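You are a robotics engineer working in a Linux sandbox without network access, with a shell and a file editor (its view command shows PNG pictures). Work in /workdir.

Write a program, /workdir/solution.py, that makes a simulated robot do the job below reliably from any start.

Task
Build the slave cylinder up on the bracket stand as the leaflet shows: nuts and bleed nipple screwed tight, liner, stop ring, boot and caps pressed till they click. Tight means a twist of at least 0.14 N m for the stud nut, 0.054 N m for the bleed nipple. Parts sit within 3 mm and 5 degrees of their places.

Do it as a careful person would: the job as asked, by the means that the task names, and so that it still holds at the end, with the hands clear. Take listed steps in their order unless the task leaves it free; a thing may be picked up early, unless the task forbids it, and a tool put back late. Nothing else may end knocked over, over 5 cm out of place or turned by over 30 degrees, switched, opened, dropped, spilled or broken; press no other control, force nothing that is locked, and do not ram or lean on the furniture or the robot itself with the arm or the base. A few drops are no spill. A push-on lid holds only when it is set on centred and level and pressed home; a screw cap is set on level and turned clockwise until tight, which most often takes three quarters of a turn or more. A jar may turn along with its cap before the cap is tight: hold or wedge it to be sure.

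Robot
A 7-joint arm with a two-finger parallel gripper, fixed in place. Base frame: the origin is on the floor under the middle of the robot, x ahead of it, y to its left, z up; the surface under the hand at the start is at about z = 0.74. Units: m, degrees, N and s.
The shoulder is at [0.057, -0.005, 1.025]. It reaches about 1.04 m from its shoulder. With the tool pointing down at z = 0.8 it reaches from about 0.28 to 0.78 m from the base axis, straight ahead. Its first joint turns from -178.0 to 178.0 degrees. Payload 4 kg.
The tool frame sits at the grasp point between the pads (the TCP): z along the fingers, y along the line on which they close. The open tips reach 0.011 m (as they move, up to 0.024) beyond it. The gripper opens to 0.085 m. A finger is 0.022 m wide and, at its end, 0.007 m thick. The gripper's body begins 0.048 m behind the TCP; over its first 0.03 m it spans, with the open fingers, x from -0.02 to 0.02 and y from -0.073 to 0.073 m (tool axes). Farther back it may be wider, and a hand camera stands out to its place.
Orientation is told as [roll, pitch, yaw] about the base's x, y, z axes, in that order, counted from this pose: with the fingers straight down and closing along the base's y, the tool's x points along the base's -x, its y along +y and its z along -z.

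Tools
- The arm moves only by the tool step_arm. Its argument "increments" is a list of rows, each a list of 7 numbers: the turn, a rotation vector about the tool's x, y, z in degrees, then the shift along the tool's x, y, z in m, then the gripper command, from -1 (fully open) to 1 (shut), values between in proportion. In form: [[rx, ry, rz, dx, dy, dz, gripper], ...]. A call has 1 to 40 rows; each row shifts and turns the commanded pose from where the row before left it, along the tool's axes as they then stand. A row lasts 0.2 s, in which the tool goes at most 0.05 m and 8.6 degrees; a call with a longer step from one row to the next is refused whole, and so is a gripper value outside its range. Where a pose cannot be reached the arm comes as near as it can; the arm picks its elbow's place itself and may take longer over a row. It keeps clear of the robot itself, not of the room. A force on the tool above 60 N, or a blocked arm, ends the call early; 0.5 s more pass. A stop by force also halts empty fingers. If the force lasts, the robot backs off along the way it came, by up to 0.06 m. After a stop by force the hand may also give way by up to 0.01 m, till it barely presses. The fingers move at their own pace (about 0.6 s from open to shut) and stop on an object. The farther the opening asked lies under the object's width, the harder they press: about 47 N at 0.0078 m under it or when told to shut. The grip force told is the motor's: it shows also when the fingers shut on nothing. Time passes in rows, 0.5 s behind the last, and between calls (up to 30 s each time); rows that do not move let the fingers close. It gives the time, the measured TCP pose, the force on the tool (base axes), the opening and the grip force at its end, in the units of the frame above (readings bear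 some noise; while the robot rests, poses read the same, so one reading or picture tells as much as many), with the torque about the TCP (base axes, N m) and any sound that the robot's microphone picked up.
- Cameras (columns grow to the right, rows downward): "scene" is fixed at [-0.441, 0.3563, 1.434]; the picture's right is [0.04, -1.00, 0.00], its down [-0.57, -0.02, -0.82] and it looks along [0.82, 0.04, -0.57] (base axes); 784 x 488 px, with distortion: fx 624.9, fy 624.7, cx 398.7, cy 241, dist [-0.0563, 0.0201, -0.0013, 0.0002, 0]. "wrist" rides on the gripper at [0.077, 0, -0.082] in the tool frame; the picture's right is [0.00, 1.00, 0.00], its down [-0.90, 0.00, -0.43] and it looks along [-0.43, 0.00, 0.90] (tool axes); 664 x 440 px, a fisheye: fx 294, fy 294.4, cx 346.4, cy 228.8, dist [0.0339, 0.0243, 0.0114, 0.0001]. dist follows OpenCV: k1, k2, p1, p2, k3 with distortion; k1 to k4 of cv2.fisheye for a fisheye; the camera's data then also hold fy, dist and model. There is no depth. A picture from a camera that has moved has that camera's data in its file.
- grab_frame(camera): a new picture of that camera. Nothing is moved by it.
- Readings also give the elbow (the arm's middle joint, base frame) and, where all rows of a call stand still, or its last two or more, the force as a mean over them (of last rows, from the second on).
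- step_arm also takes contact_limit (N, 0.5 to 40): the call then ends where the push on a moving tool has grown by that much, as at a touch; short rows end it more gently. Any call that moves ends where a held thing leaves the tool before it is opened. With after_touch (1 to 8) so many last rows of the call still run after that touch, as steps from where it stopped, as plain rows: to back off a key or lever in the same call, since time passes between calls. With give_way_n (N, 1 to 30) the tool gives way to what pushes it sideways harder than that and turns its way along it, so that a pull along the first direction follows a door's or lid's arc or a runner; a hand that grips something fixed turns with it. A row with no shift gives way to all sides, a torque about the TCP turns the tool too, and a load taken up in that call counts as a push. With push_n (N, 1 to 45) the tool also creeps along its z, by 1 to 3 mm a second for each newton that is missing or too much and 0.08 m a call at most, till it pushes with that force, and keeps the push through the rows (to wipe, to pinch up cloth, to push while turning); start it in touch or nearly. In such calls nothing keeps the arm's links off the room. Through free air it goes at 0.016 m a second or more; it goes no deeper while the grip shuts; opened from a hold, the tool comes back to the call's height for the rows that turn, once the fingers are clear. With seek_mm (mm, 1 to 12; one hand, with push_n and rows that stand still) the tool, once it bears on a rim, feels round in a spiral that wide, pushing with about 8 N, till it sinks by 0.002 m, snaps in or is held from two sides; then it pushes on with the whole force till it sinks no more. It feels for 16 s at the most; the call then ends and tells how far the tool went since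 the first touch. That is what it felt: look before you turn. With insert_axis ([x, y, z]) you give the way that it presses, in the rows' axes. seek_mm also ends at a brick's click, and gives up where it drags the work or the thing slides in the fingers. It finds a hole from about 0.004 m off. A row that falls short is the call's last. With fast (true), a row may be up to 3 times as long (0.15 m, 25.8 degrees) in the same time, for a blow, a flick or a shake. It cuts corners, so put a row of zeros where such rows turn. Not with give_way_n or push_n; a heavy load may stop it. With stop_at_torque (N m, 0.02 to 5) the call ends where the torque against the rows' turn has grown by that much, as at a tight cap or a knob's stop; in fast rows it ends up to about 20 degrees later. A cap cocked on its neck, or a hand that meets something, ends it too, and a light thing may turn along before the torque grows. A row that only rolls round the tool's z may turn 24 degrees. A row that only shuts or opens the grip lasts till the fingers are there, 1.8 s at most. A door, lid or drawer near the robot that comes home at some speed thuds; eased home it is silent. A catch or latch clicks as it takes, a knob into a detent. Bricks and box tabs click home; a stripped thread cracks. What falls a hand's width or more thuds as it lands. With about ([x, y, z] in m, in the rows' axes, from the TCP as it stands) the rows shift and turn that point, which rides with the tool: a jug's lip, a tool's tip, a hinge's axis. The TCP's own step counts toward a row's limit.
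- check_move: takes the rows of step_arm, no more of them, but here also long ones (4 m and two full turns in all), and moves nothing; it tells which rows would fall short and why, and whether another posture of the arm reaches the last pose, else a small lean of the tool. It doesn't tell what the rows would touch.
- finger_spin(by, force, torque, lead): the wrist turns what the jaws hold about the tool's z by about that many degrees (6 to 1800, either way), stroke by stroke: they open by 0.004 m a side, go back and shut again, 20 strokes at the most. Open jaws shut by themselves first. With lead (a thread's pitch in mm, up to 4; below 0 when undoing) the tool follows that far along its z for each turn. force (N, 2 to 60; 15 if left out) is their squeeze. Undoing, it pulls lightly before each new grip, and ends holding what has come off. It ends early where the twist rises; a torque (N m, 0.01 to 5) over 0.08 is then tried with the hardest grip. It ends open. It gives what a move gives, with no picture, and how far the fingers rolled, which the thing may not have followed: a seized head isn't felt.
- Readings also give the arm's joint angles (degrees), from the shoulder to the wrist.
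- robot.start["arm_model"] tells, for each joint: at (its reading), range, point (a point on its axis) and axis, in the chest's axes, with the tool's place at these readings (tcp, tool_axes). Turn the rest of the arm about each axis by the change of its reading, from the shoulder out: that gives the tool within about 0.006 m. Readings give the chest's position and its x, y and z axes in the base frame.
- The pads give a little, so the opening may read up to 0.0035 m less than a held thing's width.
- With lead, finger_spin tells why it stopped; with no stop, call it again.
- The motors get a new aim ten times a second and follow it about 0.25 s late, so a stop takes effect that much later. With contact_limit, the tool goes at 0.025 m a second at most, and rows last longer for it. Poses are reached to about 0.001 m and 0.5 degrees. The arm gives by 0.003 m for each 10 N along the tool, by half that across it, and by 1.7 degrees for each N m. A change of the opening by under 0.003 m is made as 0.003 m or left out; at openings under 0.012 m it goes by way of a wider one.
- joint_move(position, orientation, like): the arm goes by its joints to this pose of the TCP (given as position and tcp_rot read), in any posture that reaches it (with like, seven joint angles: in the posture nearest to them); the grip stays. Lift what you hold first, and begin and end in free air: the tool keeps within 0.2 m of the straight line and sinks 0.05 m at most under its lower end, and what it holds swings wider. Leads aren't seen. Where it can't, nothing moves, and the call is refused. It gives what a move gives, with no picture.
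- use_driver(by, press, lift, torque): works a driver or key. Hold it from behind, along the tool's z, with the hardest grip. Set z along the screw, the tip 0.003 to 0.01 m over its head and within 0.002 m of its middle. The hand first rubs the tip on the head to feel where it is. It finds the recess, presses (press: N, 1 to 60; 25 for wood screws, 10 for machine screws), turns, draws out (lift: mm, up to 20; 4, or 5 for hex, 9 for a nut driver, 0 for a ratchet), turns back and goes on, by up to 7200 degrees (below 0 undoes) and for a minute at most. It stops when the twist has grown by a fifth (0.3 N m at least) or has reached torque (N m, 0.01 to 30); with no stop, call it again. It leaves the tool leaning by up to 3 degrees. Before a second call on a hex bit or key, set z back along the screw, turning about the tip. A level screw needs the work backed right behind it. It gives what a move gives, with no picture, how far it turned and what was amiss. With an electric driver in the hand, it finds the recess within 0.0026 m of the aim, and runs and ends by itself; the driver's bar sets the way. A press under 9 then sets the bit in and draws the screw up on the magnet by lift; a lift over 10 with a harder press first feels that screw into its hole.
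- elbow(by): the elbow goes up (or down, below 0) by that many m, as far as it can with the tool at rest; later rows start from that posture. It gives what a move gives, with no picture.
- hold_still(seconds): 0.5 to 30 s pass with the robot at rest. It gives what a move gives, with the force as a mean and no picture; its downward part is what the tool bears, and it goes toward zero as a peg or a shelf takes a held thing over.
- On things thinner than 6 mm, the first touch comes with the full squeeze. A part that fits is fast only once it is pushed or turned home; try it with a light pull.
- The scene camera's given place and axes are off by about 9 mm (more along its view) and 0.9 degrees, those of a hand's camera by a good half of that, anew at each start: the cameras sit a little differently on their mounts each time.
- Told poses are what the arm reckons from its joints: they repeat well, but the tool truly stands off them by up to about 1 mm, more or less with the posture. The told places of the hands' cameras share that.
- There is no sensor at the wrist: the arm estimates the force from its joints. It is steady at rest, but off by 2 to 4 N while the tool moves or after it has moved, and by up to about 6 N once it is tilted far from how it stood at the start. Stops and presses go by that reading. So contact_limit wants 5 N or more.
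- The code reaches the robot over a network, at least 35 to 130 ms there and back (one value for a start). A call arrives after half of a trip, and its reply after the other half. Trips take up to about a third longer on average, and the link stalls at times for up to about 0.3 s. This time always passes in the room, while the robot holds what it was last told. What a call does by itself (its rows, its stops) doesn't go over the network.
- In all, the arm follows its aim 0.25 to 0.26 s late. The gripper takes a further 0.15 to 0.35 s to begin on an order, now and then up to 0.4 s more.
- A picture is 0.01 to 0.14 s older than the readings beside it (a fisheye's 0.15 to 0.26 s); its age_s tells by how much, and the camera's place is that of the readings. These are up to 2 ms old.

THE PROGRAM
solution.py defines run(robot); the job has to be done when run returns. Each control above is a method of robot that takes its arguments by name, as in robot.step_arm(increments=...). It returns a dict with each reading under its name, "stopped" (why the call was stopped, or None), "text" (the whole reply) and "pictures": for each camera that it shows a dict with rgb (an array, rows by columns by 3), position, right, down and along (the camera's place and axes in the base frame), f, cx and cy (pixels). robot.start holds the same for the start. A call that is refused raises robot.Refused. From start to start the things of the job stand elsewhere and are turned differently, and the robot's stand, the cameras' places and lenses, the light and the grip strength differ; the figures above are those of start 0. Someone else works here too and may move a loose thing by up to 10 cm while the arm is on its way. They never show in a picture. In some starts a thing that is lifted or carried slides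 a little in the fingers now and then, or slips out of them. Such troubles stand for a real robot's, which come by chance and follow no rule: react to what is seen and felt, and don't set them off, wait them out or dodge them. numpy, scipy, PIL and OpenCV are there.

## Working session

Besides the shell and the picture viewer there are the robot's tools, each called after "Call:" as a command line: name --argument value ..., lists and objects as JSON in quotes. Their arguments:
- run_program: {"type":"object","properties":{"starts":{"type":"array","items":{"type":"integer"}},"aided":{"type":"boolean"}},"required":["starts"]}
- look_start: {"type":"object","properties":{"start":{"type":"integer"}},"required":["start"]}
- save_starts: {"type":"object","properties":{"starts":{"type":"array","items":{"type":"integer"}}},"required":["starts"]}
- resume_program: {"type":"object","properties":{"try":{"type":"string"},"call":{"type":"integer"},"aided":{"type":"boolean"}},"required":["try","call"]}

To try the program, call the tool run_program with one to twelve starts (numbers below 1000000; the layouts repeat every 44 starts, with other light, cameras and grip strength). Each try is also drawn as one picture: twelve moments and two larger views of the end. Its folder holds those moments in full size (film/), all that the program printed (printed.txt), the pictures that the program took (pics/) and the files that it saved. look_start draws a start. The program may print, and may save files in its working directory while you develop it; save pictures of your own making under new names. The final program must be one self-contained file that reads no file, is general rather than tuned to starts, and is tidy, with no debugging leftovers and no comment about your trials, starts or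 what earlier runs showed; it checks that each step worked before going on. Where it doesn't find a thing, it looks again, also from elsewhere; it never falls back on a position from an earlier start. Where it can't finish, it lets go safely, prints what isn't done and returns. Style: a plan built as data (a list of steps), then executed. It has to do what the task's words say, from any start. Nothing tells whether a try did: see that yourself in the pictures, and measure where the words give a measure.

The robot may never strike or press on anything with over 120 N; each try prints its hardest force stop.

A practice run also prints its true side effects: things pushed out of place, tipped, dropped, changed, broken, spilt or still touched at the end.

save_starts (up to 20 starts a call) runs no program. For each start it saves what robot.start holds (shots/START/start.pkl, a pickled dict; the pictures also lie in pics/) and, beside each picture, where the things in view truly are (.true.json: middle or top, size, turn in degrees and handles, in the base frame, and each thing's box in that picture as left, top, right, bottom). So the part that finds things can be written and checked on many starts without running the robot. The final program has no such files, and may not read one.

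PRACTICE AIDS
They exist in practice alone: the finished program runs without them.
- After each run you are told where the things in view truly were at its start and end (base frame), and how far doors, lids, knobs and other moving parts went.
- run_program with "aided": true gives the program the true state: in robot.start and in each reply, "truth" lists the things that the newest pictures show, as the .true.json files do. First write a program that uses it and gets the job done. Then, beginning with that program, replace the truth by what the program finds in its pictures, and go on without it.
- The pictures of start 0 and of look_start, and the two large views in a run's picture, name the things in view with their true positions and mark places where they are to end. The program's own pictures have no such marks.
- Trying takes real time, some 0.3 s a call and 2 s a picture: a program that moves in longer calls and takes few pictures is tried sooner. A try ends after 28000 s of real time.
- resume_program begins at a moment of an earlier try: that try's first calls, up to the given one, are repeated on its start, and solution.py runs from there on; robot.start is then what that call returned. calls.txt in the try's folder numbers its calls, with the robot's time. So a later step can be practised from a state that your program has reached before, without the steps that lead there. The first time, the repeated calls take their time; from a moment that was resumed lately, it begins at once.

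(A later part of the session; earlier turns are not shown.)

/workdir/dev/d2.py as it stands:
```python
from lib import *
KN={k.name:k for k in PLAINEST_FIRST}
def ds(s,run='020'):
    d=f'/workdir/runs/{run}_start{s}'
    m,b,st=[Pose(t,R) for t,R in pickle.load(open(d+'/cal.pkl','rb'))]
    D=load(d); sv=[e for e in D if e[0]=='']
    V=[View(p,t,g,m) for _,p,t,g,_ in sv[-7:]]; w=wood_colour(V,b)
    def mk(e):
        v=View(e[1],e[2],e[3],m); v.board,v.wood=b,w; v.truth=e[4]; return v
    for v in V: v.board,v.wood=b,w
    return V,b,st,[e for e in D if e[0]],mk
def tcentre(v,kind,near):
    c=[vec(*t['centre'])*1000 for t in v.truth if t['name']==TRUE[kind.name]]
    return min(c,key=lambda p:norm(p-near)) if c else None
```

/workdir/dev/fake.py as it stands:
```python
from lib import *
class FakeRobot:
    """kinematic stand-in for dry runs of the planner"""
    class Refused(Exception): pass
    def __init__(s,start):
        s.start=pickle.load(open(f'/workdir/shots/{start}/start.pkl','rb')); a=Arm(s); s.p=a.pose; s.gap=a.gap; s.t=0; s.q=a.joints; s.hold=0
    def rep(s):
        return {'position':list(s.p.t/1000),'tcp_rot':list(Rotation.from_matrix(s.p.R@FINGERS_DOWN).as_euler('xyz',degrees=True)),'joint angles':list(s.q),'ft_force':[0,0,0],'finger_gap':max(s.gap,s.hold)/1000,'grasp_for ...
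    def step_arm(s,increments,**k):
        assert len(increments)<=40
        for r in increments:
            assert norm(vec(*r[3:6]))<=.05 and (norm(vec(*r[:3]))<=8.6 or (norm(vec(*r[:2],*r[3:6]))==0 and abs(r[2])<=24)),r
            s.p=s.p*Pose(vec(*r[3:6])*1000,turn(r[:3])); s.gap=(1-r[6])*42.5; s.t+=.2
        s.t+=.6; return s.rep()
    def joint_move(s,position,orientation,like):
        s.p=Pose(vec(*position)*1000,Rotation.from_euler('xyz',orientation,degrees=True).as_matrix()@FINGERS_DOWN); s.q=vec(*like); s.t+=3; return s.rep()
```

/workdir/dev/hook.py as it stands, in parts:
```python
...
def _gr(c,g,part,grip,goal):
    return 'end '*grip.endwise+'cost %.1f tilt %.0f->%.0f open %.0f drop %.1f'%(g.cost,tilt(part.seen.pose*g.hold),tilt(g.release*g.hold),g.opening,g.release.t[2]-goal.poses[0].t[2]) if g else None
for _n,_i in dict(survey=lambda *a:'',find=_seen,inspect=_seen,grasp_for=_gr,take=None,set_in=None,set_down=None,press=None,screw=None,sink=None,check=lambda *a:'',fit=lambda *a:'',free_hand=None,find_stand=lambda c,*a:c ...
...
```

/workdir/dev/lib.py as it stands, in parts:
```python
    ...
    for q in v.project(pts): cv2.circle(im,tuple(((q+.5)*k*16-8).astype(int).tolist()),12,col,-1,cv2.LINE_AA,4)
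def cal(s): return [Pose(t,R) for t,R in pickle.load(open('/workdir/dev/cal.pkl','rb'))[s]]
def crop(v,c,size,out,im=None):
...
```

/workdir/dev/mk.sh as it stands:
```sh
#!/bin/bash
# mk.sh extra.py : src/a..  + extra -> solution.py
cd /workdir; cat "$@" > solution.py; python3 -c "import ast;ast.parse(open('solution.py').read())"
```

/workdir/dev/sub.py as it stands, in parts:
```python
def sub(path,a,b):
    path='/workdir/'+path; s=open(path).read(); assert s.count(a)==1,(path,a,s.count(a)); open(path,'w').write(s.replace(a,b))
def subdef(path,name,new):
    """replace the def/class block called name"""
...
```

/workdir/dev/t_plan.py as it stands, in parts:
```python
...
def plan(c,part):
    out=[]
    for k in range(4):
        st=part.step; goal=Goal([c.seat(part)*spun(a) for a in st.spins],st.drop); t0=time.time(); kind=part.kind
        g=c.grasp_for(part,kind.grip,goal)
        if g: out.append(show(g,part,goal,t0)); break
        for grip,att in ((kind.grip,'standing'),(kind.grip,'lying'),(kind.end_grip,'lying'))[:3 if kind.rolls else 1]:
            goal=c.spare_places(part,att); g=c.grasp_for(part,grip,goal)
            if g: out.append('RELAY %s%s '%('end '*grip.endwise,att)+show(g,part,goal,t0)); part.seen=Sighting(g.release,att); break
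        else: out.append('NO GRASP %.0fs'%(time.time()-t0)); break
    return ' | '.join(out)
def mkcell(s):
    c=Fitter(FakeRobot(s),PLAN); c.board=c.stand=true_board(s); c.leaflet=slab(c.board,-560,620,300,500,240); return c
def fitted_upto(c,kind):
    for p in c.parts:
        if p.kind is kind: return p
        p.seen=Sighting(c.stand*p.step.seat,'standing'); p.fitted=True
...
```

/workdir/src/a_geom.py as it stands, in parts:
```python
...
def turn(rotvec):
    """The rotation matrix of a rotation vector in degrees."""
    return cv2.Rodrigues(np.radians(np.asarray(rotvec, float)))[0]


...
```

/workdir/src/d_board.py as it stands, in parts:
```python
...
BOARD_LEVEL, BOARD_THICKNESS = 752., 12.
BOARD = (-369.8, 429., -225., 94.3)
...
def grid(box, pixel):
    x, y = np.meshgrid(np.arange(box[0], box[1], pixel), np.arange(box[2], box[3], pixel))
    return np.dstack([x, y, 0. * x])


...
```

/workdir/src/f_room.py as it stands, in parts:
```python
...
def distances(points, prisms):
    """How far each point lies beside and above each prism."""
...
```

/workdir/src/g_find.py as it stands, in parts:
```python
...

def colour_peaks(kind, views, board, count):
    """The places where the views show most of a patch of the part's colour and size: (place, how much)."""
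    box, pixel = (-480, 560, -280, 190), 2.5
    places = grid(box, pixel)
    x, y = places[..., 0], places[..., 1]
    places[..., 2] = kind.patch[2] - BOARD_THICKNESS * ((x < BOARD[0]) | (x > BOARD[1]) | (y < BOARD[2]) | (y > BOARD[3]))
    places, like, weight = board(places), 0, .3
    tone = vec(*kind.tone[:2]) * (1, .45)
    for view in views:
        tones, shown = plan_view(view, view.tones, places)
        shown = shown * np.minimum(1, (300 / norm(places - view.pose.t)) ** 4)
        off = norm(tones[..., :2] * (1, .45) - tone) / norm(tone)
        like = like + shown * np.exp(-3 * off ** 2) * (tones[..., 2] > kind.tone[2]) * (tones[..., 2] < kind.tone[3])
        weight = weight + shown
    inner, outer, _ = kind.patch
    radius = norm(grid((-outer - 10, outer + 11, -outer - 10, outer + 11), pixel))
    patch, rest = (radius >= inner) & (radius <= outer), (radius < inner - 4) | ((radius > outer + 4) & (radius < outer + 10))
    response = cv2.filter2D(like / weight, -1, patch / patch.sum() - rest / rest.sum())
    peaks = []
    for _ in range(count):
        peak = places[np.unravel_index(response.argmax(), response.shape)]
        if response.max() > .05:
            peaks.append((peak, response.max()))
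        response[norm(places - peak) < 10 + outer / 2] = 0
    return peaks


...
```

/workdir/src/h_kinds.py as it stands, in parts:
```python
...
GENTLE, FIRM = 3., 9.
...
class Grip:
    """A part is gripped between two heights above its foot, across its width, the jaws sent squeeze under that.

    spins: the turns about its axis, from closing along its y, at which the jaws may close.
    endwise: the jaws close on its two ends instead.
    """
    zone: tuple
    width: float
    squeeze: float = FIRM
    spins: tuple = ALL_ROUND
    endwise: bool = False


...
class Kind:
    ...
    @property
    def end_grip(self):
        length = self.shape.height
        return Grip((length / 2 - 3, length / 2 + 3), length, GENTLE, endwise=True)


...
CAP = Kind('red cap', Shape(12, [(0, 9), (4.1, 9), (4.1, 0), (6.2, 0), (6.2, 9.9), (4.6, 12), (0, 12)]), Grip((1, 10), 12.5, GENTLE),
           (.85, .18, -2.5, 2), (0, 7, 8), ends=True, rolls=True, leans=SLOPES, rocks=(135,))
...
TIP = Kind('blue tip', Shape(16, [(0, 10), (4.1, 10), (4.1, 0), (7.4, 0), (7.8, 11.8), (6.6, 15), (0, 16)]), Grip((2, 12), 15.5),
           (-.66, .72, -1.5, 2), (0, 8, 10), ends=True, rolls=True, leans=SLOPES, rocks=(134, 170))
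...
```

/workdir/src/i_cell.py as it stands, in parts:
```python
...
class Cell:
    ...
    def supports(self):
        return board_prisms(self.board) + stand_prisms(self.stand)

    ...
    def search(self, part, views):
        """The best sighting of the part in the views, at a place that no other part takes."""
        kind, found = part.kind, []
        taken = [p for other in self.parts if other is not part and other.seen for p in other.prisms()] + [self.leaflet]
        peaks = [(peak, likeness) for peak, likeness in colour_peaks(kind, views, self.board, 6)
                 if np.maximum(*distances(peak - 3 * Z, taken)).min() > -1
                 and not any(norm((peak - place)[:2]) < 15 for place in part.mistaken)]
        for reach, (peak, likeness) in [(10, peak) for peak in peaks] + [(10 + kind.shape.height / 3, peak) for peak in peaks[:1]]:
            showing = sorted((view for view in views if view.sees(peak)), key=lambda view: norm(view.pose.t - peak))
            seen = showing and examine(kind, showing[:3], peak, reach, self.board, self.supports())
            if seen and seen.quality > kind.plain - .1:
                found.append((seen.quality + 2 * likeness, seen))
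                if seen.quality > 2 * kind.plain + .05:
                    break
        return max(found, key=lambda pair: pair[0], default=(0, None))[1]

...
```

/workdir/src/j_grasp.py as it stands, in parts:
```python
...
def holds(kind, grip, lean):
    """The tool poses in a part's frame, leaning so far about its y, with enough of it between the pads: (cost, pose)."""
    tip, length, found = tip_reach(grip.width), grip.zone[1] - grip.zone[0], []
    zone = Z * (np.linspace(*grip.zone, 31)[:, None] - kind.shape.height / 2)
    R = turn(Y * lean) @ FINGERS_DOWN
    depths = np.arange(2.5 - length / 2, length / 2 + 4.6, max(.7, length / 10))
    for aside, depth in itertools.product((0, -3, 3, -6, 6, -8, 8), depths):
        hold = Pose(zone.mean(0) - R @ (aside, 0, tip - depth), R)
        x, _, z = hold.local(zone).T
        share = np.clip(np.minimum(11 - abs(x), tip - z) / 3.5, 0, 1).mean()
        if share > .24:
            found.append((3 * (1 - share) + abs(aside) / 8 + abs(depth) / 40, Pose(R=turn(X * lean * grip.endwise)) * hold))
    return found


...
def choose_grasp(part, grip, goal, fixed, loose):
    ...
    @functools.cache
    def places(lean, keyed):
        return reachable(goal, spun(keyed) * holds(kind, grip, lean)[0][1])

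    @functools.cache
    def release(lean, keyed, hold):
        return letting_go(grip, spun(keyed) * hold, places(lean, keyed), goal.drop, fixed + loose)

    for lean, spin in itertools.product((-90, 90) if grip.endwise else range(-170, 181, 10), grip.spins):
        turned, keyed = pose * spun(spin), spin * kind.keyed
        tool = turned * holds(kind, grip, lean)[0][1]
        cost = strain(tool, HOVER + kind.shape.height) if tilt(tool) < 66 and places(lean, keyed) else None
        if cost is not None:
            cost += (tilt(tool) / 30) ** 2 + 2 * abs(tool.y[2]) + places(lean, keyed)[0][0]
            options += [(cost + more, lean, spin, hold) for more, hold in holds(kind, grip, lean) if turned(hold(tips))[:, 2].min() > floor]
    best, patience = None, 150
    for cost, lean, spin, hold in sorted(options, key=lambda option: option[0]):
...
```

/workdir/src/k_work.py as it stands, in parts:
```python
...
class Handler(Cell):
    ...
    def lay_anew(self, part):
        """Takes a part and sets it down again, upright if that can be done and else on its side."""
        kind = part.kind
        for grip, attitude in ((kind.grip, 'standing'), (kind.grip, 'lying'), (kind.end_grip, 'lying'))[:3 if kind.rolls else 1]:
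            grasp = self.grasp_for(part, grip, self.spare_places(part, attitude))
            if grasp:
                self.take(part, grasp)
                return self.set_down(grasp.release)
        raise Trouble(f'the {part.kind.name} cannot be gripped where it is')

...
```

```bash
cd /workdir; cat > /tmp/ed2.py <<'E'
import sys; sys.path.insert(0,'/workdir/dev')
from sub import *
H='src/h_kinds.py'
sub(H,"    endwise: the jaws close on its two ends instead.\n","    skew: how far the closing line is turned toward its axis; at 90 the jaws close on its two ends.\n")
sub(H,"    endwise: bool = False","    skew: float = 0.")
subdef(H,'end_grip','''
    def skew_grips(self):
        """Further grips for the part on its side: by its ends and, if it is as long as it is wide, by its corners."""
        length, width = self.shape.height, self.grip.width
        zone, corners = (length / 2 - 3, length / 2 + 3), math.hypot(length, width)
        by_corners = [Grip(zone, corners, corners - width + GENTLE, skew=skew) for skew in (45, 135)]
        return [Grip(zone, length, GENTLE, skew=90)] + by_corners * (abs(length - width) < 2)
''')
J='src/j_grasp.py'
sub(J,"turn(X * lean * grip.endwise)","turn(X * lean * grip.skew / 90)"); sub(J,"if grip.endwise else","if grip.skew else")
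K='src/k_work.py'
sub(K,'''        kind = part.kind
        for grip, attitude in ((kind.grip, 'standing'), (kind.grip, 'lying'), (kind.end_grip, 'lying'))[:3 if kind.rolls else 1]:
''','''        kind = part.kind
        lying = [(grip, 'lying') for grip in [kind.grip] + kind.skew_grips] if kind.rolls else []
        for grip, attitude in [(kind.grip, 'standing')] + lying:
''')
G='src/g_find.py'
sub(G,'def colour_peaks(kind, views, board, count):','def colour_peaks(kind, views, board, supports, count):')
sub(G,'''    places = grid(box, pixel)
    x, y = places[..., 0], places[..., 1]
    places[..., 2] = kind.patch[2] - BOARD_THICKNESS * ((x < BOARD[0]) | (x > BOARD[1]) | (y < BOARD[2]) | (y > BOARD[3]))
    places, like, weight = board(places), 0, .3
''','''    places, like, weight = board(grid(box, pixel)), 0, .3
    beside, above = distances(places, [p for p in supports if p[5] + min(p[6:8]) > 30])
    places[..., 2] += kind.patch[2] - np.where(beside < 0, above, np.inf).min(0).reshape(places.shape[:2])
''')
sub('src/i_cell.py','colour_peaks(kind, views, self.board, 6)','colour_peaks(kind, views, self.board, self.supports(), 6)')
sub('dev/hook.py',"'end '*grip.endwise+","'skew%d '%grip.skew+")
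sub('dev/t_plan.py',"((kind.grip,'standing'),(kind.grip,'lying'),(kind.end_grip,'lying'))[:3 if kind.rolls else 1]","[(kind.grip,'standing')]+[(g,'lying') for g in [kind.grip]+kind.skew_grips]")
sub('dev/t_plan.py',"'end '*grip.endwise","'skew%d '%grip.skew")
E
python3 /tmp/ed2.py; cd dev; cat > t_x.py <<'E'
from t_plan import *
for s,kind,u,v,lev,As in ((7,CAP,399,103,-12,(20,45,70)),(0,CAP,441,-155,-12,(45,25,65,0)),(0,TIP,441,-155,-12,(45,))):
    for a in As:
        c=mkcell(s); p=fitted_upto(c,kind); p.seen=lying(c,kind,u,v,a,lev); print(s,kind.name,a,plan(c,p))
E
python3 t_x.py; cat t_s.py
```

```text
7 red cap 20 NO GRASP 15s
7 red cap 45 NO GRASP 6s
7 red cap 70 NO GRASP 6s
0 red cap 45 RELAY skew135 lying cost 0.1 tilt 0->0 open 29 drop 0.2 21.4s | cost 6.3 tilt 40->50 open 24 drop 2.2 1.4s
0 red cap 25 cost 9.4 tilt 10->80 open 20 drop 2.0 2.7s
0 red cap 65 RELAY skew90 lying cost 2.2 tilt 0->0 open 17 drop 0.2 22.5s | cost 7.1 tilt 20->70 open 24 drop 5.7 1.0s
0 red cap 0 cost 7.6 tilt 10->80 open 24 drop 5.3 1.9s
0 blue tip 45 RELAY skew135 lying cost 0.1 tilt 0->0 open 34 drop 0.2 23.4s | cost 5.2 tilt 30->60 open 28 drop 0.0 0.4s
from d2 import *
from fake import FakeRobot
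for s in map(int,sys.argv[1:]):
    V,b,st,D,mk=ds(s); c=Cell(FakeRobot(s)); c.board,c.stand,c.leaflet=b,st,locate_leaflet(V,b); T=truth0(s)
    for p in c.parts:
        p.seen=c.search(p,V)
        tt=[vec(*t['centre'])*1000 for t in T if t['name']==TRUE[p.kind.name]]
        if not p.seen:
            print(s,p.kind.name,'MISSING',[b.local(x) for x in colour_peaks(p.kind,V,b,5)],[b.local(t) for t in tt])
            for t in tt:
                sh=sorted((v for v in V if v.sees(t)),key=lambda v:norm(v.pose.t-t)); f=examine(p.kind,sh[:3],t,10,b,c.supports()); print('   at truth',f.quality,len(sh))
        else: print(s,p.kind.name,p.seen.attitude,'q %.2f'%p.seen.quality,'err %.1f'%min([norm(t-p.seen.pose.t) for t in tt] or [-1]),end='; ')
    print()
```

```bash
cd /workdir/dev; sed -i 's/c=Cell(FakeRobot(s))/c=Cell(FakeRobot(s),PLAN)/; s/colour_peaks(p.kind,V,b,5)/colour_peaks(p.kind,V,b,c.supports(),5)/; s/for p in c.parts:/for p in sorted(c.parts,key=lambda p:PLAINEST_FIRST.index(p.kind)):/' t_s.py; time python3 t_s.py 7 15 17; cd ..; dev/mk.sh src/*.py dev/hook.py
```

```text
7 gasket standing q 0.93 err 1.2; 7 liner standing q 0.57 err 1.0; 7 barrel standing q 0.39 err 3.6; 7 boot standing q 0.74 err 0.1; 7 stop ring standing q 0.63 err 0.5; 7 red cap lying q 0.56 err -1.0; 7 blue tip leaning q 0.79 err 1.8; 7 piston standing q 0.35 err 1.0; 7 cup seal standing q 0.63 err 0.6; 7 washer standing q 0.76 err 0.8; 7 washer standing q 0.49 err 0.3; 7 spring standing q 0.03 err 1.3; 7 rod standing q 0.16 err 1.2; 7 bleed nipple lying q 0.10 err 1.1; 7 nut standing q 0.38 err 0.8; 7 nut standing q 0.07 err 1.1; 
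15 gasket standing q 1.05 err 2.8; 15 liner standing q 0.72 err 0.7; 15 barrel standing q 0.46 err 4.2; 15 boot standing q 0.81 err 0.5; 15 stop ring standing q 0.87 err 1.3; 15 red cap standing q 0.97 err 1.0; 15 blue tip leaning q 0.68 err 0.4; 15 piston standing q 0.58 err 0.6; 15 cup seal standing q 0.59 err 0.8; 15 washer standing q 0.83 err 0.3; 15 washer standing q 0.66 err 1.0; 15 spring lying q 0.37 err 2.0; 15 rod standing q 0.21 err 0.6; 15 bleed nipple lying q 0.22 err 0.9; 15 nut standing q 0.57 err 0.3; 15 nut lying q 0.37 err 730.9; 
17 gasket standing q 0.77 err 1.6; 17 liner leaning q 0.62 err 1.7; 17 barrel standing q 0.45 err 3.0; 17 boot standing q 0.80 err 0.4; 17 stop ring leaning q 0.31 err 1.5; 17 red cap standing q 0.77 err 0.3; 17 blue tip standing q 0.96 err 0.5; 17 piston lying q 0.34 err 0.4; 17 cup seal standing q 0.55 err 0.4; 17 washer standing q 0.78 err 0.4; 17 washer standing q 0.64 err 0.3; 17 spring lying q 0.14 err 2.1; 17 rod standing q 0.11 err 0.9; 17 bleed nipple lying q 0.12 err 0.8; 17 nut standing q 0.42 err 0.8; 17 nut standing q 0.34 err 0.4; 
real	0m24.594s
user	0m24.698s
sys	0m0.136s
```

Call:
run_program --starts '[0,2,7,8,9,12,13,15,17,22,26,38]' --aided true

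```text
start 0: the program ran to its end; ended at 2700 s after 1063 calls; force stops 0; side effects: none; picture: runs/044_start0/film.png
truly, at the start (base frame, m): flange gasket middle [0.235, 0.663, 0.761], turned -45.0 degrees; cylinder barrel middle [0.241, 0.5, 0.793], turned -45.0 degrees; thick washer middle [0.156, 0.601, 0.761], turned -45.0 degrees; thick washer middle [0.191, 0.566, 0.761], turned -45.0 degrees; return spring middle [0.822, 0.2, 0.751], turned 111.0 degrees; cup seal middle [0.689, 0.304, 0.752], turned 180.0 degrees; cylinder piston middle [0.573, 0.179, 0.765], turned 171.0 degrees; clutch rod middle [0.707, 0.205, 0.789], turned -45.0 degrees; steel liner middle [0.315, 0.576, 0.76], turned -45.0 degrees; stud nut middle [0.117, 0.562, 0.763], turned -45.0 degrees; stud nut middle [0.152, 0.527, 0.763], turned -45.0 degrees; brass stop ring middle [0.761, 0.161, 0.756], turned -23.0 degrees; bleed nipple middle [0.496, 0.148, 0.758], turned 66.0 degrees; red dust cap middle [0.626, 0.003, 0.746], turned -139.0 degrees; rubber boot middle [0.54, 0.059, 0.77], turned 70.0 degrees; blue rod tip middle [0.717, 0.253, 0.76], turned -113.0 degrees
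truly, at the end (base frame, m): flange gasket middle [0.485, 0.359, 0.821], turned -45.0 degrees; cylinder barrel middle [0.487, 0.361, 0.81], turned -45.0 degrees; thick washer middle [0.513, 0.33, 0.83], turned 104.0 degrees; thick washer middle [0.456, 0.387, 0.83], turned 117.0 degrees; clutch rod middle [0.707, 0.205, 0.789], turned -45.0 degrees; steel liner middle [0.405, 0.439, 0.812], turned 105.0 degrees; stud nut middle [0.513, 0.331, 0.834], turned -121.0 degrees; stud nut middle [0.456, 0.387, 0.834], turned -120.0 degrees; brass stop ring middle [0.483, 0.36, 0.851], turned -35.0 degrees; bleed nipple middle [0.46, 0.337, 0.845], turned 34.0 degrees; red dust cap middle [0.464, 0.273, 0.76], turned -72.0 degrees; rubber boot middle [0.54, 0.058, 0.77], turned 70.0 degrees; blue rod tip middle [0.717, 0.253, 0.76], turned -113.0 degrees; bracket stand middle [0.443, 0.4, 0.797], turned -45.0 degrees; slave cylinder job board middle [0.4, 0.357, 0.758], turned -45.0 degrees
Mishap: a move was stopped: the held thing left the tool; the commanded pose is now the measured one.
Mishap: the red cap is not to be seen.
Mishap: the red cap is not to be made out.
Mishap: the red cap is not to be seen.
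Mishap: the red cap is not to be seen.
Mishap: something is in the way of the red cap.
Mishap: the red cap is not to be seen.
Mishap: the red cap is not to be seen.
Stopped: the red cap could not be fitted.
Not fitted: red cap, rod, boot, blue tip

start 2: the program ran to its end; ended at 1829 s after 549 calls; force stops 0; side effects: none; picture: runs/044_start2/film.png
truly, at the start (base frame, m): flange gasket middle [0.199, 0.769, 0.761], turned -45.0 degrees; cylinder barrel middle [0.205, 0.606, 0.793], turned -45.0 degrees; thick washer middle [0.12, 0.707, 0.761], turned -45.0 degrees; thick washer middle [0.156, 0.672, 0.761], turned -45.0 degrees; return spring middle [0.53, 0.389, 0.769], turned 60.0 degrees; cup seal middle [0.588, 0.333, 0.757], turned -65.0 degrees; cylinder piston middle [0.634, 0.181, 0.765], turned 103.0 degrees; clutch rod middle [0.672, 0.311, 0.789], turned -45.0 degrees; steel liner middle [0.279, 0.682, 0.76], turned -45.0 degrees; stud nut middle [0.081, 0.668, 0.763], turned -45.0 degrees; stud nut middle [0.117, 0.633, 0.763], turned -45.0 degrees; brass stop ring middle [0.704, 0.287, 0.756], turned -14.0 degrees; bleed nipple middle [0.525, 0.293, 0.758], turned -156.0 degrees; red dust cap middle [0.515, 0.165, 0.758], turned -25.0 degrees; rubber boot middle [0.657, 0.363, 0.77], turned 149.0 degrees; blue rod tip middle [0.727, 0.223, 0.748], turned 46.0 degrees
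truly, at the end (base frame, m): flange gasket middle [0.449, 0.467, 0.821], turned -45.0 degrees; cylinder barrel middle [0.452, 0.469, 0.81], turned -45.0 degrees; thick washer middle [0.478, 0.439, 0.83], turned -7.0 degrees; thick washer middle [0.422, 0.495, 0.83], turned 106.0 degrees; cylinder piston middle [0.448, 0.467, 0.832], turned -177.0 degrees; clutch rod middle [0.672, 0.311, 0.789], turned -45.0 degrees; steel liner middle [0.37, 0.546, 0.812], turned 15.0 degrees; stud nut middle [0.478, 0.439, 0.834], turned 68.0 degrees; stud nut middle [0.421, 0.495, 0.834], turned 67.0 degrees; brass stop ring middle [0.449, 0.468, 0.851], turned 32.0 degrees; bleed nipple middle [0.426, 0.444, 0.845], turned -72.0 degrees; red dust cap middle [0.516, 0.165, 0.758], turned -25.0 degrees; rubber boot middle [0.657, 0.363, 0.77], turned 149.0 degrees; blue rod tip middle [0.727, 0.223, 0.748], turned 46.0 degrees; bracket stand middle [0.409, 0.508, 0.797], turned -45.0 degrees; slave cylinder job board middle [0.364, 0.463, 0.758], turned -45.0 degrees
Mishap: the bleed nipple has slid in the fingers.
Mishap: the bleed nipple is not on its thread.
Mishap: the bleed nipple does not get tight.
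Mishap: the bleed nipple is not on its thread.
Mishap: the bleed nipple is not on its thread.
Mishap: the bleed nipple does not get tight.
Mishap: the bleed nipple does not get tight.
Mishap: the bleed nipple does not get tight.
Stopped: the bleed nipple could not be fitted.
Not fitted: bleed nipple, red cap, rod, boot, blue tip

start 7: the program ran to its end; ended at 2137 s after 802 calls; force stops 0; side effects: none; picture: runs/044_start7/film.png
truly, at the start (base frame, m): flange gasket middle [0.27, 0.628, 0.761], turned -45.0 degrees; cylinder barrel middle [0.276, 0.464, 0.793], turned -45.0 degrees; thick washer middle [0.191, 0.566, 0.761], turned -45.0 degrees; thick washer middle [0.226, 0.53, 0.761], turned -45.0 degrees; return spring middle [0.762, 0.124, 0.769], turned -141.0 degrees; cup seal middle [0.68, 0.288, 0.757], turned -106.0 degrees; cylinder piston middle [0.607, 0.22, 0.765], turned 170.0 degrees; clutch rod middle [0.742, 0.17, 0.789], turned -45.0 degrees; steel liner middle [0.35, 0.541, 0.76], turned -45.0 degrees; stud nut middle [0.152, 0.527, 0.763], turned -45.0 degrees; stud nut middle [0.187, 0.491, 0.763], turned -45.0 degrees; brass stop ring middle [0.673, 0.058, 0.756], turned 145.0 degrees; bleed nipple middle [0.524, 0.081, 0.758], turned -48.0 degrees; rubber boot middle [0.633, 0.132, 0.77], turned 57.0 degrees; blue rod tip middle [0.688, -0.036, 0.748], turned -141.0 degrees; bracket stand middle [0.479, 0.366, 0.797], turned -45.0 degrees
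truly, at the end (base frame, m): flange gasket middle [0.521, 0.323, 0.821], turned -45.0 degrees; cylinder barrel middle [0.522, 0.325, 0.81], turned -45.0 degrees; thick washer middle [0.548, 0.295, 0.83], turned 162.0 degrees; thick washer middle [0.491, 0.351, 0.83], turned -168.0 degrees; clutch rod middle [0.743, 0.169, 0.789], turned -45.0 degrees; steel liner middle [0.44, 0.403, 0.812], turned 104.0 degrees; stud nut middle [0.548, 0.295, 0.834], turned -119.0 degrees; stud nut middle [0.492, 0.351, 0.834], turned -117.0 degrees; brass stop ring middle [0.519, 0.324, 0.851], turned -140.0 degrees; bleed nipple middle [0.495, 0.3, 0.845], turned -52.0 degrees; red dust cap middle [0.387, 0.422, 0.768], turned -127.0 degrees; rubber boot middle [0.633, 0.131, 0.77], turned 57.0 degrees; blue rod tip middle [0.688, -0.036, 0.748], turned -141.0 degrees; bracket stand middle [0.479, 0.364, 0.797], turned -45.0 degrees; slave cylinder job board middle [0.435, 0.321, 0.758], turned -45.0 degrees; box spanner middle [0.163, 0.431, 0.812], turned -43.0 degrees
Mishap: the bleed nipple is not on its thread.
Mishap: the red cap is not to be seen.
Mishap: the red cap cannot be gripped where it is.
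Mishap: the red cap is not to be seen.
Mishap: the red cap cannot be gripped where it is.
Mishap: the red cap cannot be gripped where it is.
Mishap: the red cap does not click.
Mishap: the red cap does not click.
Mishap: the red cap cannot be gripped where it is.
Stopped: the red cap could not be fitted.
Not fitted: red cap, rod, boot, blue tip

start 8: the program ran to its end; ended at 1252 s after 406 calls; force stops 0; side effects: none; picture: runs/044_start8/film.png
truly, at the start (base frame, m): flange gasket middle [0.164, 0.734, 0.761], turned -45.0 degrees; cylinder barrel middle [0.17, 0.57, 0.793], turned -45.0 degrees; thick washer middle [0.085, 0.672, 0.761], turned -45.0 degrees; thick washer middle [0.12, 0.636, 0.761], turned -45.0 degrees; return spring middle [0.55, 0.293, 0.769], turned -166.0 degrees; cup seal middle [0.641, 0.181, 0.757], turned 13.0 degrees; cylinder piston middle [0.449, 0.136, 0.765], turned -165.0 degrees; clutch rod middle [0.636, 0.276, 0.789], turned -45.0 degrees; steel liner middle [0.258, 0.639, 0.76], turned 126.0 degrees; stud nut middle [0.046, 0.633, 0.763], turned -45.0 degrees; stud nut middle [0.081, 0.598, 0.763], turned -45.0 degrees; brass stop ring middle [0.683, 0.26, 0.756], turned -44.0 degrees; bleed nipple middle [0.591, 0.112, 0.746], turned 156.0 degrees; red dust cap middle [0.553, 0.146, 0.758], turned 22.0 degrees; rubber boot middle [0.519, 0.078, 0.77], turned 159.0 degrees; blue rod tip middle [0.634, 0.333, 0.76], turned -17.0 degrees
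truly, at the end (base frame, m): flange gasket middle [0.414, 0.431, 0.821], turned -45.0 degrees; cylinder barrel middle [0.416, 0.434, 0.81], turned -45.0 degrees; thick washer middle [0.442, 0.403, 0.83], turned 81.0 degrees; thick washer middle [0.386, 0.459, 0.83], turned 103.0 degrees; clutch rod middle [0.637, 0.276, 0.789], turned -45.0 degrees; steel liner middle [0.334, 0.511, 0.812], turned -83.0 degrees; stud nut middle [0.442, 0.403, 0.834], turned 63.0 degrees; stud nut middle [0.386, 0.459, 0.834], turned 64.0 degrees; brass stop ring middle [0.413, 0.433, 0.851], turned -14.0 degrees; bleed nipple middle [0.591, 0.112, 0.746], turned 156.0 degrees; red dust cap middle [0.553, 0.146, 0.758], turned 22.0 degrees; rubber boot middle [0.519, 0.078, 0.77], turned 159.0 degrees; blue rod tip middle [0.634, 0.333, 0.76], turned -16.0 degrees; slave cylinder job board middle [0.329, 0.428, 0.758], turned -45.0 degrees; bracket stand middle [0.373, 0.472, 0.797], turned -45.0 degrees
Mishap: the bleed nipple cannot be gripped where it is.
Mishap: the bleed nipple cannot be gripped where it is.
Mishap: the bleed nipple cannot be gripped where it is.
Mishap: the bleed nipple cannot be gripped where it is.
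Mishap: the bleed nipple cannot be gripped where it is.
Mishap: the bleed nipple cannot be gripped where it is.
Mishap: the bleed nipple cannot be gripped where it is.
Mishap: the bleed nipple cannot be gripped where it is.
Stopped: the bleed nipple could not be fitted.
Not fitted: bleed nipple, red cap, rod, boot, blue tip

start 9: the program ran to its end; ended at 1292 s after 535 calls; force stops 0; side effects: none; picture: runs/044_start9/film.png
truly, at the start (base frame, m): flange gasket middle [0.27, 0.699, 0.761], turned -45.0 degrees; cylinder barrel middle [0.276, 0.535, 0.793], turned -45.0 degrees; thick washer middle [0.191, 0.636, 0.761], turned -45.0 degrees; thick washer middle [0.226, 0.601, 0.761], turned -45.0 degrees; return spring middle [0.605, 0.444, 0.769], turned 47.0 degrees; cup seal middle [0.661, 0.166, 0.757], turned 25.0 degrees; cylinder piston middle [0.721, 0.313, 0.765], turned 34.0 degrees; clutch rod middle [0.742, 0.24, 0.789], turned -45.0 degrees; steel liner middle [0.373, 0.622, 0.76], turned -158.0 degrees; stud nut middle [0.152, 0.598, 0.763], turned -45.0 degrees; stud nut middle [0.187, 0.562, 0.763], turned -45.0 degrees; brass stop ring middle [0.572, 0.121, 0.756], turned -151.0 degrees; bleed nipple middle [0.73, 0.152, 0.758], turned -91.0 degrees; red dust cap middle [0.597, 0.15, 0.758], turned -60.0 degrees; rubber boot middle [0.665, 0.093, 0.77], turned 134.0 degrees; blue rod tip middle [0.767, 0.265, 0.76], turned -118.0 degrees
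truly, at the end (base frame, m): flange gasket middle [0.52, 0.396, 0.821], turned -45.0 degrees; cylinder barrel middle [0.522, 0.398, 0.81], turned -46.0 degrees; thick washer middle [0.548, 0.367, 0.83], turned 82.0 degrees; thick washer middle [0.491, 0.423, 0.83], turned 127.0 degrees; clutch rod middle [0.518, 0.396, 0.868], turned 7.0 degrees; steel liner middle [0.44, 0.475, 0.812], turned -98.0 degrees; stud nut middle [0.548, 0.367, 0.834], turned -122.0 degrees; stud nut middle [0.492, 0.424, 0.834], turned 61.0 degrees; bleed nipple middle [0.495, 0.373, 0.845], turned -149.0 degrees; red dust cap middle [0.495, 0.373, 0.856], turned 2.0 degrees; rubber boot middle [0.519, 0.397, 0.862], turned -116.0 degrees; blue rod tip middle [0.518, 0.396, 0.903], turned -118.0 degrees; bracket stand middle [0.479, 0.436, 0.797], turned -45.0 degrees; slave cylinder job board middle [0.435, 0.392, 0.758], turned -45.0 degrees; slave cylinder leaflet middle [0.667, 0.579, 0.873], turned -50.0 degrees; box spanner middle [0.163, 0.502, 0.812], turned -45.0 degrees
Mishap: a move was stopped: stopped in row 2: the held thing left the tool; the commanded pose is now the measured one.
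Mishap: a move was stopped: stopped in row 2: the held thing left the tool; the commanded pose is now the measured one.
Mishap: the rod is no longer where it was.
Mishap: the rod has slid in the fingers.
The slave cylinder is built.

start 12: the program ran to its end; ended at 1325 s after 506 calls; force stops 0; side effects: none; picture: runs/044_start12/film.png
truly, at the start (base frame, m): flange gasket middle [0.235, 0.592, 0.761], turned -45.0 degrees; cylinder barrel middle [0.241, 0.429, 0.793], turned -45.0 degrees; thick washer middle [0.156, 0.53, 0.761], turned -45.0 degrees; thick washer middle [0.191, 0.495, 0.761], turned -45.0 degrees; return spring middle [0.587, 0.198, 0.769], turned 167.0 degrees; cup seal middle [0.614, -0.01, 0.757], turned -51.0 degrees; cylinder piston middle [0.772, 0.184, 0.752], turned -42.0 degrees; clutch rod middle [0.707, 0.134, 0.789], turned -45.0 degrees; steel liner middle [0.045, 0.46, 0.76], turned -158.0 degrees; stud nut middle [0.117, 0.491, 0.763], turned -45.0 degrees; stud nut middle [0.152, 0.456, 0.763], turned -45.0 degrees; brass stop ring middle [0.728, 0.095, 0.756], turned -89.0 degrees; bleed nipple middle [0.462, 0.45, 0.758], turned -179.0 degrees; red dust cap middle [0.672, 0.153, 0.758], turned 69.0 degrees; rubber boot middle [0.664, 0.029, 0.77], turned -92.0 degrees; blue rod tip middle [0.669, 0.214, 0.76], turned -76.0 degrees
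truly, at the end (base frame, m): cylinder barrel middle [0.488, 0.291, 0.81], turned -45.0 degrees; thick washer middle [0.512, 0.261, 0.83], turned -98.0 degrees; thick washer middle [0.457, 0.317, 0.83], turned 91.0 degrees; clutch rod middle [0.483, 0.29, 0.868], turned -80.0 degrees; steel liner middle [0.405, 0.369, 0.812], turned -8.0 degrees; stud nut middle [0.513, 0.261, 0.834], turned -118.0 degrees; stud nut middle [0.456, 0.317, 0.834], turned 63.0 degrees; bleed nipple middle [0.46, 0.267, 0.845], turned 166.0 degrees; red dust cap middle [0.46, 0.267, 0.856], turned 87.0 degrees; rubber boot middle [0.484, 0.29, 0.862], turned 19.0 degrees; blue rod tip middle [0.484, 0.29, 0.903], turned -7.0 degrees; bracket stand middle [0.444, 0.33, 0.797], turned -45.0 degrees; slave cylinder job board middle [0.4, 0.286, 0.758], turned -45.0 degrees; slave cylinder leaflet middle [0.62, 0.505, 0.873], turned -45.0 degrees; box spanner middle [0.128, 0.396, 0.812], turned -45.0 degrees
Mishap: the rod is no longer where it was.
The slave cylinder is built.

start 13: the program ran to its end; ended at 1314 s after 501 calls; force stops 0; side effects: slave cup is still touched; picture: runs/044_start13/film.png
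truly, at the start (base frame, m): flange gasket middle [0.535, 0.303, 0.761], turned -90.0 degrees; cylinder barrel middle [0.295, 0.356, 0.793], turned -75.0 degrees; thick washer middle [0.435, 0.315, 0.761], turned -90.0 degrees; thick washer middle [0.435, 0.265, 0.761], turned -90.0 degrees; return spring middle [0.559, -0.3, 0.769], turned 151.0 degrees; cup seal middle [0.544, -0.457, 0.745], turned 100.0 degrees; cylinder piston middle [0.333, -0.411, 0.765], turned -14.0 degrees; clutch rod middle [0.545, -0.355, 0.789], turned -90.0 degrees; steel liner middle [0.559, 0.158, 0.76], turned 1.0 degrees; stud nut middle [0.38, 0.315, 0.763], turned -90.0 degrees; stud nut middle [0.38, 0.265, 0.763], turned -90.0 degrees; brass stop ring middle [0.325, -0.357, 0.756], turned -46.0 degrees; bleed nipple middle [0.416, -0.248, 0.758], turned -136.0 degrees; red dust cap middle [0.488, -0.429, 0.758], turned -164.0 degrees; rubber boot middle [0.43, -0.426, 0.77], turned -23.0 degrees; blue rod tip middle [0.409, -0.325, 0.76], turned -77.0 degrees
truly, at the end (base frame, m): flange gasket middle [0.496, -0.088, 0.821], turned -91.0 degrees; cylinder barrel middle [0.501, -0.087, 0.81], turned -90.0 degrees; thick washer middle [0.496, -0.048, 0.83], turned -96.0 degrees; cup seal middle [0.117, -0.073, 0.745], turned 98.0 degrees; cylinder piston middle [0.333, -0.411, 0.765], turned -14.0 degrees; clutch rod middle [0.545, -0.355, 0.789], turned -90.0 degrees; steel liner middle [0.497, 0.025, 0.812], turned 10.0 degrees; stud nut middle [0.497, -0.128, 0.834], turned 164.0 degrees; stud nut middle [0.497, -0.048, 0.834], turned -160.0 degrees; brass stop ring middle [0.325, -0.357, 0.756], turned -46.0 degrees; bleed nipple middle [0.416, -0.248, 0.758],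 turned -136.0 degrees; red dust cap middle [0.488, -0.429, 0.758], turned -164.0 degrees; rubber boot middle [0.43, -0.426, 0.77], turned -23.0 degrees; blue rod tip middle [0.409, -0.325, 0.76], turned -77.0 degrees
Mishap: a pose is out of reach.
Mishap: the cup seal is not to be made out.
Mishap: the cup seal is not to be made out.
Mishap: there is no clear way.
Mishap: there is no clear way.
Mishap: there is no clear way.
Mishap: there is no clear way.
Mishap: there is no clear way.
Stopped: the cup seal could not be fitted.
Not fitted: cup seal, piston, stop ring, bleed nipple, red cap, rod, boot, blue tip

start 15: the program ran to its end; ended at 2946 s after 1239 calls; force stops 1, the hardest at 60 N; side effects: none; picture: runs/044_start15/film.png
truly, at the start (base frame, m): flange gasket middle [0.306, 0.592, 0.761], turned -45.0 degrees; cylinder barrel middle [0.311, 0.429, 0.793], turned -45.0 degrees; thick washer middle [0.226, 0.53, 0.761], turned -45.0 degrees; thick washer middle [0.262, 0.495, 0.761], turned -45.0 degrees; return spring middle [0.808, 0.023, 0.751], turned -137.0 degrees; cup seal middle [0.653, 0.037, 0.757], turned -105.0 degrees; cylinder piston middle [0.676, -0.004, 0.765], turned -146.0 degrees; clutch rod middle [0.778, 0.134, 0.789], turned -45.0 degrees; steel liner middle [0.406, 0.499, 0.76], turned 57.0 degrees; stud nut middle [0.187, 0.491, 0.763], turned -45.0 degrees; stud nut middle [0.223, 0.456, 0.763], turned -45.0 degrees; brass stop ring middle [0.622, -0.033, 0.756], turned -28.0 degrees; bleed nipple middle [0.725, 0.209, 0.758], turned -168.0 degrees; red dust cap middle [0.624, 0.139, 0.758], turned -143.0 degrees; rubber boot middle [0.749, 0.098, 0.77], turned -18.0 degrees; blue rod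 tip middle [0.874, 0.076, 0.749], turned 8.0 degrees
truly, at the end (base frame, m): cylinder barrel middle [0.56, 0.286, 0.81], turned -44.0 degrees; thick washer middle [0.53, 0.313, 0.83], turned 99.0 degrees; clutch rod middle [0.556, 0.285, 0.868], turned 25.0 degrees; steel liner middle [0.478, 0.363, 0.812], turned 61.0 degrees; stud nut middle [0.587, 0.256, 0.834], turned -113.0 degrees; stud nut middle [0.53, 0.312, 0.834], turned 63.0 degrees; bleed nipple middle [0.533, 0.262, 0.845], turned 95.0 degrees; red dust cap middle [0.533, 0.262, 0.856], turned -73.0 degrees; rubber boot middle [0.557, 0.285, 0.862], turned -88.0 degrees; blue rod tip middle [0.556, 0.285, 0.903], turned 66.0 degrees; bracket stand middle [0.517, 0.325, 0.797], turned -44.0 degrees; slave cylinder job board middle [0.471, 0.286, 0.758], turned -45.0 degrees; slave cylinder leaflet middle [0.755, 0.446, 0.873], turned -50.0 degrees; box spanner middle [0.199, 0.396, 0.812], turned -45.0 degrees
Mishap: the liner does not click.
Mishap: the liner does not click.
Mishap: the liner does not click.
Mishap: the washer is no longer where it was.
Mishap: the bleed nipple has slid in the fingers.
Mishap: the bleed nipple has slid in the fingers.
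Mishap: the rod has slid in the fingers.
Mishap: something is in the way of the blue tip.
Mishap: something is in the way of the blue tip.
Mishap: the blue tip cannot be gripped where it is.
Mishap: the blue tip is no longer where it was.
Mishap: the blue tip is not to be made out.
Mishap: the blue tip is not to be seen.
Mishap: there is no clear way.
The slave cylinder is built.

start 17: the program ran to its end; ended at 1465 s after 582 calls; force stops 0; side effects: none; picture: runs/044_start17/film.png
truly, at the start (base frame, m): flange gasket middle [0.635, 0.353, 0.761], turned -90.0 degrees; cylinder barrel middle [0.645, 0.24, 0.793], turned 179.0 degrees; thick washer middle [0.535, 0.365, 0.761], turned -90.0 degrees; thick washer middle [0.535, 0.315, 0.761], turned -90.0 degrees; return spring middle [0.634, -0.418, 0.752], turned -14.0 degrees; cup seal middle [0.549, -0.202, 0.757], turned -122.0 degrees; cylinder piston middle [0.722, -0.361, 0.752], turned -89.0 degrees; clutch rod middle [0.645, -0.305, 0.789], turned -90.0 degrees; steel liner middle [0.402, 0.428, 0.756], turned -121.0 degrees; stud nut middle [0.48, 0.365, 0.763], turned -90.0 degrees; stud nut middle [0.48, 0.315, 0.763], turned -90.0 degrees; brass stop ring middle [0.7, -0.275, 0.753], turned 68.0 degrees; bleed nipple middle [0.584, -0.315, 0.758], turned 18.0 degrees; red dust cap middle [0.449, -0.253, 0.758], turned -173.0 degrees; rubber boot middle [0.441, -0.305, 0.77], turned 68.0 degrees; blue rod tip middle [0.577, -0.138, 0.76], turned 56.0 degrees
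truly, at the end (base frame, m): cylinder barrel middle [0.601, -0.038, 0.81], turned -89.0 degrees; thick washer middle [0.597, -0.078, 0.83], turned -94.0 degrees; clutch rod middle [0.597, -0.036, 0.868], turned 92.0 degrees; steel liner middle [0.597, 0.075, 0.812], turned 59.0 degrees; stud nut middle [0.597, 0.002, 0.834], turned 19.0 degrees; stud nut middle [0.597, -0.078, 0.834], turned -160.0 degrees; bleed nipple middle [0.564, -0.036, 0.845], turned -90.0 degrees; red dust cap middle [0.564, -0.036, 0.856], turned -133.0 degrees; rubber boot middle [0.597, -0.036, 0.862], turned 172.0 degrees; blue rod tip middle [0.597, -0.036, 0.903], turned 112.0 degrees; bracket stand middle [0.597, 0.02, 0.797], turned -90.0 degrees; slave cylinder job board middle [0.535, 0.02, 0.758], turned -90.0 degrees; slave cylinder leaflet middle [0.861, 0.041, 0.873], turned -91.0 degrees; box spanner middle [0.42, 0.29, 0.812], turned -88.0 degrees
The slave cylinder is built.

start 22: the program ran to its end; ended at 1286 s after 512 calls; force stops 0; side effects: none; picture: runs/044_start22/film.png
truly, at the start (base frame, m): flange gasket middle [0.199, 0.699, 0.761], turned -45.0 degrees; cylinder barrel middle [0.205, 0.535, 0.793], turned -45.0 degrees; thick washer middle [0.12, 0.636, 0.761], turned -45.0 degrees; thick washer middle [0.156, 0.601, 0.761], turned -45.0 degrees; return spring middle [0.581, 0.257, 0.769], turned 100.0 degrees; cup seal middle [0.705, 0.295, 0.752], turned -43.0 degrees; cylinder piston middle [0.728, 0.216, 0.765], turned -96.0 degrees; clutch rod middle [0.672, 0.24, 0.789], turned -45.0 degrees; steel liner middle [0.292, 0.613, 0.76], turned 131.0 degrees; stud nut middle [0.081, 0.598, 0.763], turned -45.0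 degrees; stud nut middle [0.117, 0.562, 0.763], turned -45.0 degrees; brass stop ring middle [0.626, 0.108, 0.756], turned -97.0 degrees; bleed nipple middle [0.61, 0.22, 0.758], turned -157.0 degrees; red dust cap middle [0.47, 0.17, 0.758], turned 147.0 degrees; rubber boot middle [0.519, 0.086, 0.77], turned -165.0 degrees; blue rod tip middle [0.661, 0.2, 0.76], turned 146.0 degrees
truly, at the end (base frame, m): flange gasket middle [0.45, 0.395, 0.821], turned -45.0 degrees; cylinder barrel middle [0.452, 0.397, 0.81], turned -45.0 degrees; thick washer middle [0.477, 0.367, 0.83], turned 105.0 degrees; thick washer middle [0.421, 0.424, 0.83], turned 72.0 degrees; cylinder piston middle [0.449, 0.396, 0.843], turned 64.0 degrees; clutch rod middle [0.672, 0.241, 0.789], turned -45.0 degrees; steel liner middle [0.369, 0.475, 0.812], turned -79.0 degrees; stud nut middle [0.478, 0.367, 0.834], turned -116.0 degrees; stud nut middle [0.421, 0.424, 0.834], turned 63.0 degrees; brass stop ring middle [0.626, 0.108, 0.756], turned -97.0 degrees; bleed nipple middle [0.61, 0.22, 0.758], turned -157.0 degrees; red dust cap middle [0.47, 0.171, 0.758], turned 147.0 degrees; rubber boot middle [0.519, 0.086, 0.77], turned -165.0 degrees; blue rod tip middle [0.661, 0.2, 0.76], turned 146.0 degrees; bracket stand middle [0.408, 0.436, 0.797], turned -45.0 degrees; slave cylinder job board middle [0.364, 0.393, 0.758], turned -45.0 degrees
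Mishap: the liner does not click.
Mishap: the washer has slid in the fingers.
Mishap: the piston sticks in the bore.
Mishap: the piston sticks in the bore.
Mishap: the piston sticks in the bore.
Mishap: the piston sticks in the bore.
Mishap: the piston sticks in the bore.
Mishap: the piston sticks in the bore.
Mishap: the piston sticks in the bore.
Mishap: the piston sticks in the bore.
Stopped: the piston could not be fitted.
Not fitted: piston, stop ring, bleed nipple, red cap, rod, boot, blue tip

start 26: the program ran to its end; ended at 1310 s after 504 calls; force stops 0; side effects: none; picture: runs/044_start26/film.png
truly, at the start (base frame, m): flange gasket middle [0.535, 0.253, 0.761], turned -90.0 degrees; cylinder barrel middle [0.424, 0.133, 0.793], turned -90.0 degrees; thick washer middle [0.435, 0.265, 0.761], turned -90.0 degrees; thick washer middle [0.435, 0.215, 0.761], turned -90.0 degrees; return spring middle [0.525, -0.506, 0.751], turned 168.0 degrees; cup seal middle [0.586, -0.313, 0.757], turned 101.0 degrees; cylinder piston middle [0.335, -0.429, 0.765], turned 47.0 degrees; clutch rod middle [0.545, -0.405, 0.789], turned -90.0 degrees; steel liner middle [0.56, 0.141, 0.76], turned -175.0 degrees; stud nut middle [0.38, 0.265, 0.763], turned -90.0 degrees; stud nut middle [0.38, 0.215, 0.763], turned -90.0 degrees; brass stop ring middle [0.484, -0.428, 0.756], turned -4.0 degrees; bleed nipple middle [0.417, -0.397, 0.758], turned -115.0 degrees; red dust cap middle [0.339, -0.474, 0.758], turned -150.0 degrees; rubber boot middle [0.471, -0.495, 0.765], turned -73.0 degrees; blue rod tip middle [0.38, -0.466, 0.76], turned 113.0 degrees
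truly, at the end (base frame, m): cylinder barrel middle [0.5, -0.138, 0.81], turned -91.0 degrees; thick washer middle [0.496, -0.098, 0.83], turned -91.0 degrees; clutch rod middle [0.496, -0.136, 0.868], turned -17.0 degrees; steel liner middle [0.497, -0.025, 0.812], turned -151.0 degrees; stud nut middle [0.496, -0.178, 0.834], turned -163.0 degrees; stud nut middle [0.497, -0.098, 0.834], turned 133.0 degrees; bleed nipple middle [0.463, -0.136, 0.845], turned 149.0 degrees; red dust cap middle [0.463, -0.136, 0.856], turned -62.0 degrees; rubber boot middle [0.496, -0.136, 0.862], turned -146.0 degrees; blue rod tip middle [0.496, -0.136, 0.903], turned -152.0 degrees; bracket stand middle [0.497, -0.08, 0.797], turned -90.0 degrees; slave cylinder job board middle [0.435, -0.08, 0.758], turned -90.0 degrees; slave cylinder leaflet middle [0.76, -0.097, 0.873], turned -85.0 degrees; box spanner middle [0.32, 0.19, 0.812], turned -90.0 degrees
The slave cylinder is built.

start 38: the program ran to its end; ended at 801 s after 397 calls; force stops 0; side effects: none; picture: runs/044_start38/film.png
truly, at the start (base frame, m): flange gasket middle [0.535, 0.253, 0.761], turned -90.0 degrees; cylinder barrel middle [0.423, 0.133, 0.793], turned -90.0 degrees; thick washer middle [0.435, 0.265, 0.761], turned -90.0 degrees; thick washer middle [0.435, 0.215, 0.761], turned -90.0 degrees; return spring middle [0.532, -0.296, 0.769], turned -2.0 degrees; cup seal middle [0.422, -0.404, 0.757], turned 111.0 degrees; cylinder piston middle [0.585, -0.432, 0.765], turned 80.0 degrees; clutch rod middle [0.545, -0.405, 0.789], turned -90.0 degrees; steel liner middle [0.53, 0.135, 0.76], turned -90.0 degrees; stud nut middle [0.38, 0.265, 0.763], turned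 -90.0 degrees; stud nut middle [0.38, 0.215, 0.763], turned -90.0 degrees; brass stop ring middle [0.525, -0.487, 0.752], turned 66.0 degrees; bleed nipple middle [0.47, -0.456, 0.758], turned -15.0 degrees; red dust cap middle [0.484, -0.507, 0.746], turned 111.0 degrees; rubber boot middle [0.387, -0.462, 0.77], turned 73.0 degrees; blue rod tip middle [0.314, -0.464, 0.76], turned 156.0 degrees
truly, at the end (base frame, m): flange gasket middle [0.498, -0.14, 0.821], turned -90.0 degrees; cylinder barrel middle [0.424, 0.133, 0.793], turned -90.0 degrees; thick washer middle [0.435, 0.265, 0.761], turned -90.0 degrees; thick washer middle [0.435, 0.215, 0.761], turned -90.0 degrees; return spring middle [0.532, -0.296, 0.769], turned -2.0 degrees; cup seal middle [0.422, -0.404, 0.757], turned 111.0 degrees; cylinder piston middle [0.585, -0.432, 0.765], turned 80.0 degrees; clutch rod middle [0.545, -0.405, 0.789], turned -90.0 degrees; steel liner middle [0.497, -0.026, 0.822], turned -55.0 degrees; stud nut middle [0.38, 0.265, 0.763], turned -90.0 degrees; stud nut middle [0.38, 0.215, 0.763], turned -90.0 degrees; brass stop ring middle [0.525, -0.487, 0.752], turned 67.0 degrees; bleed nipple middle [0.47, -0.456, 0.758], turned -15.0 degrees; red dust cap middle [0.484, -0.507, 0.746], turned 111.0 degrees; rubber boot middle [0.387, -0.462, 0.77], turned 73.0 degrees; blue rod tip middle [0.314, -0.464, 0.76], turned 156.0 degrees
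Mishap: a move was stopped: the held thing left the tool; the commanded pose is now the measured one.
Mishap: the liner does not click.
Mishap: the liner does not click.
Mishap: the liner is not to be seen.
Mishap: the liner is not to be seen.
Mishap: the liner is not to be seen.
Mishap: the liner is not to be seen.
Mishap: the liner is not to be seen.
Stopped: the liner could not be fitted.
Not fitted: liner, barrel, washer, washer, nut, nut, spring, cup seal, piston, stop ring, bleed nipple, red cap, rod, boot, blue tip
```

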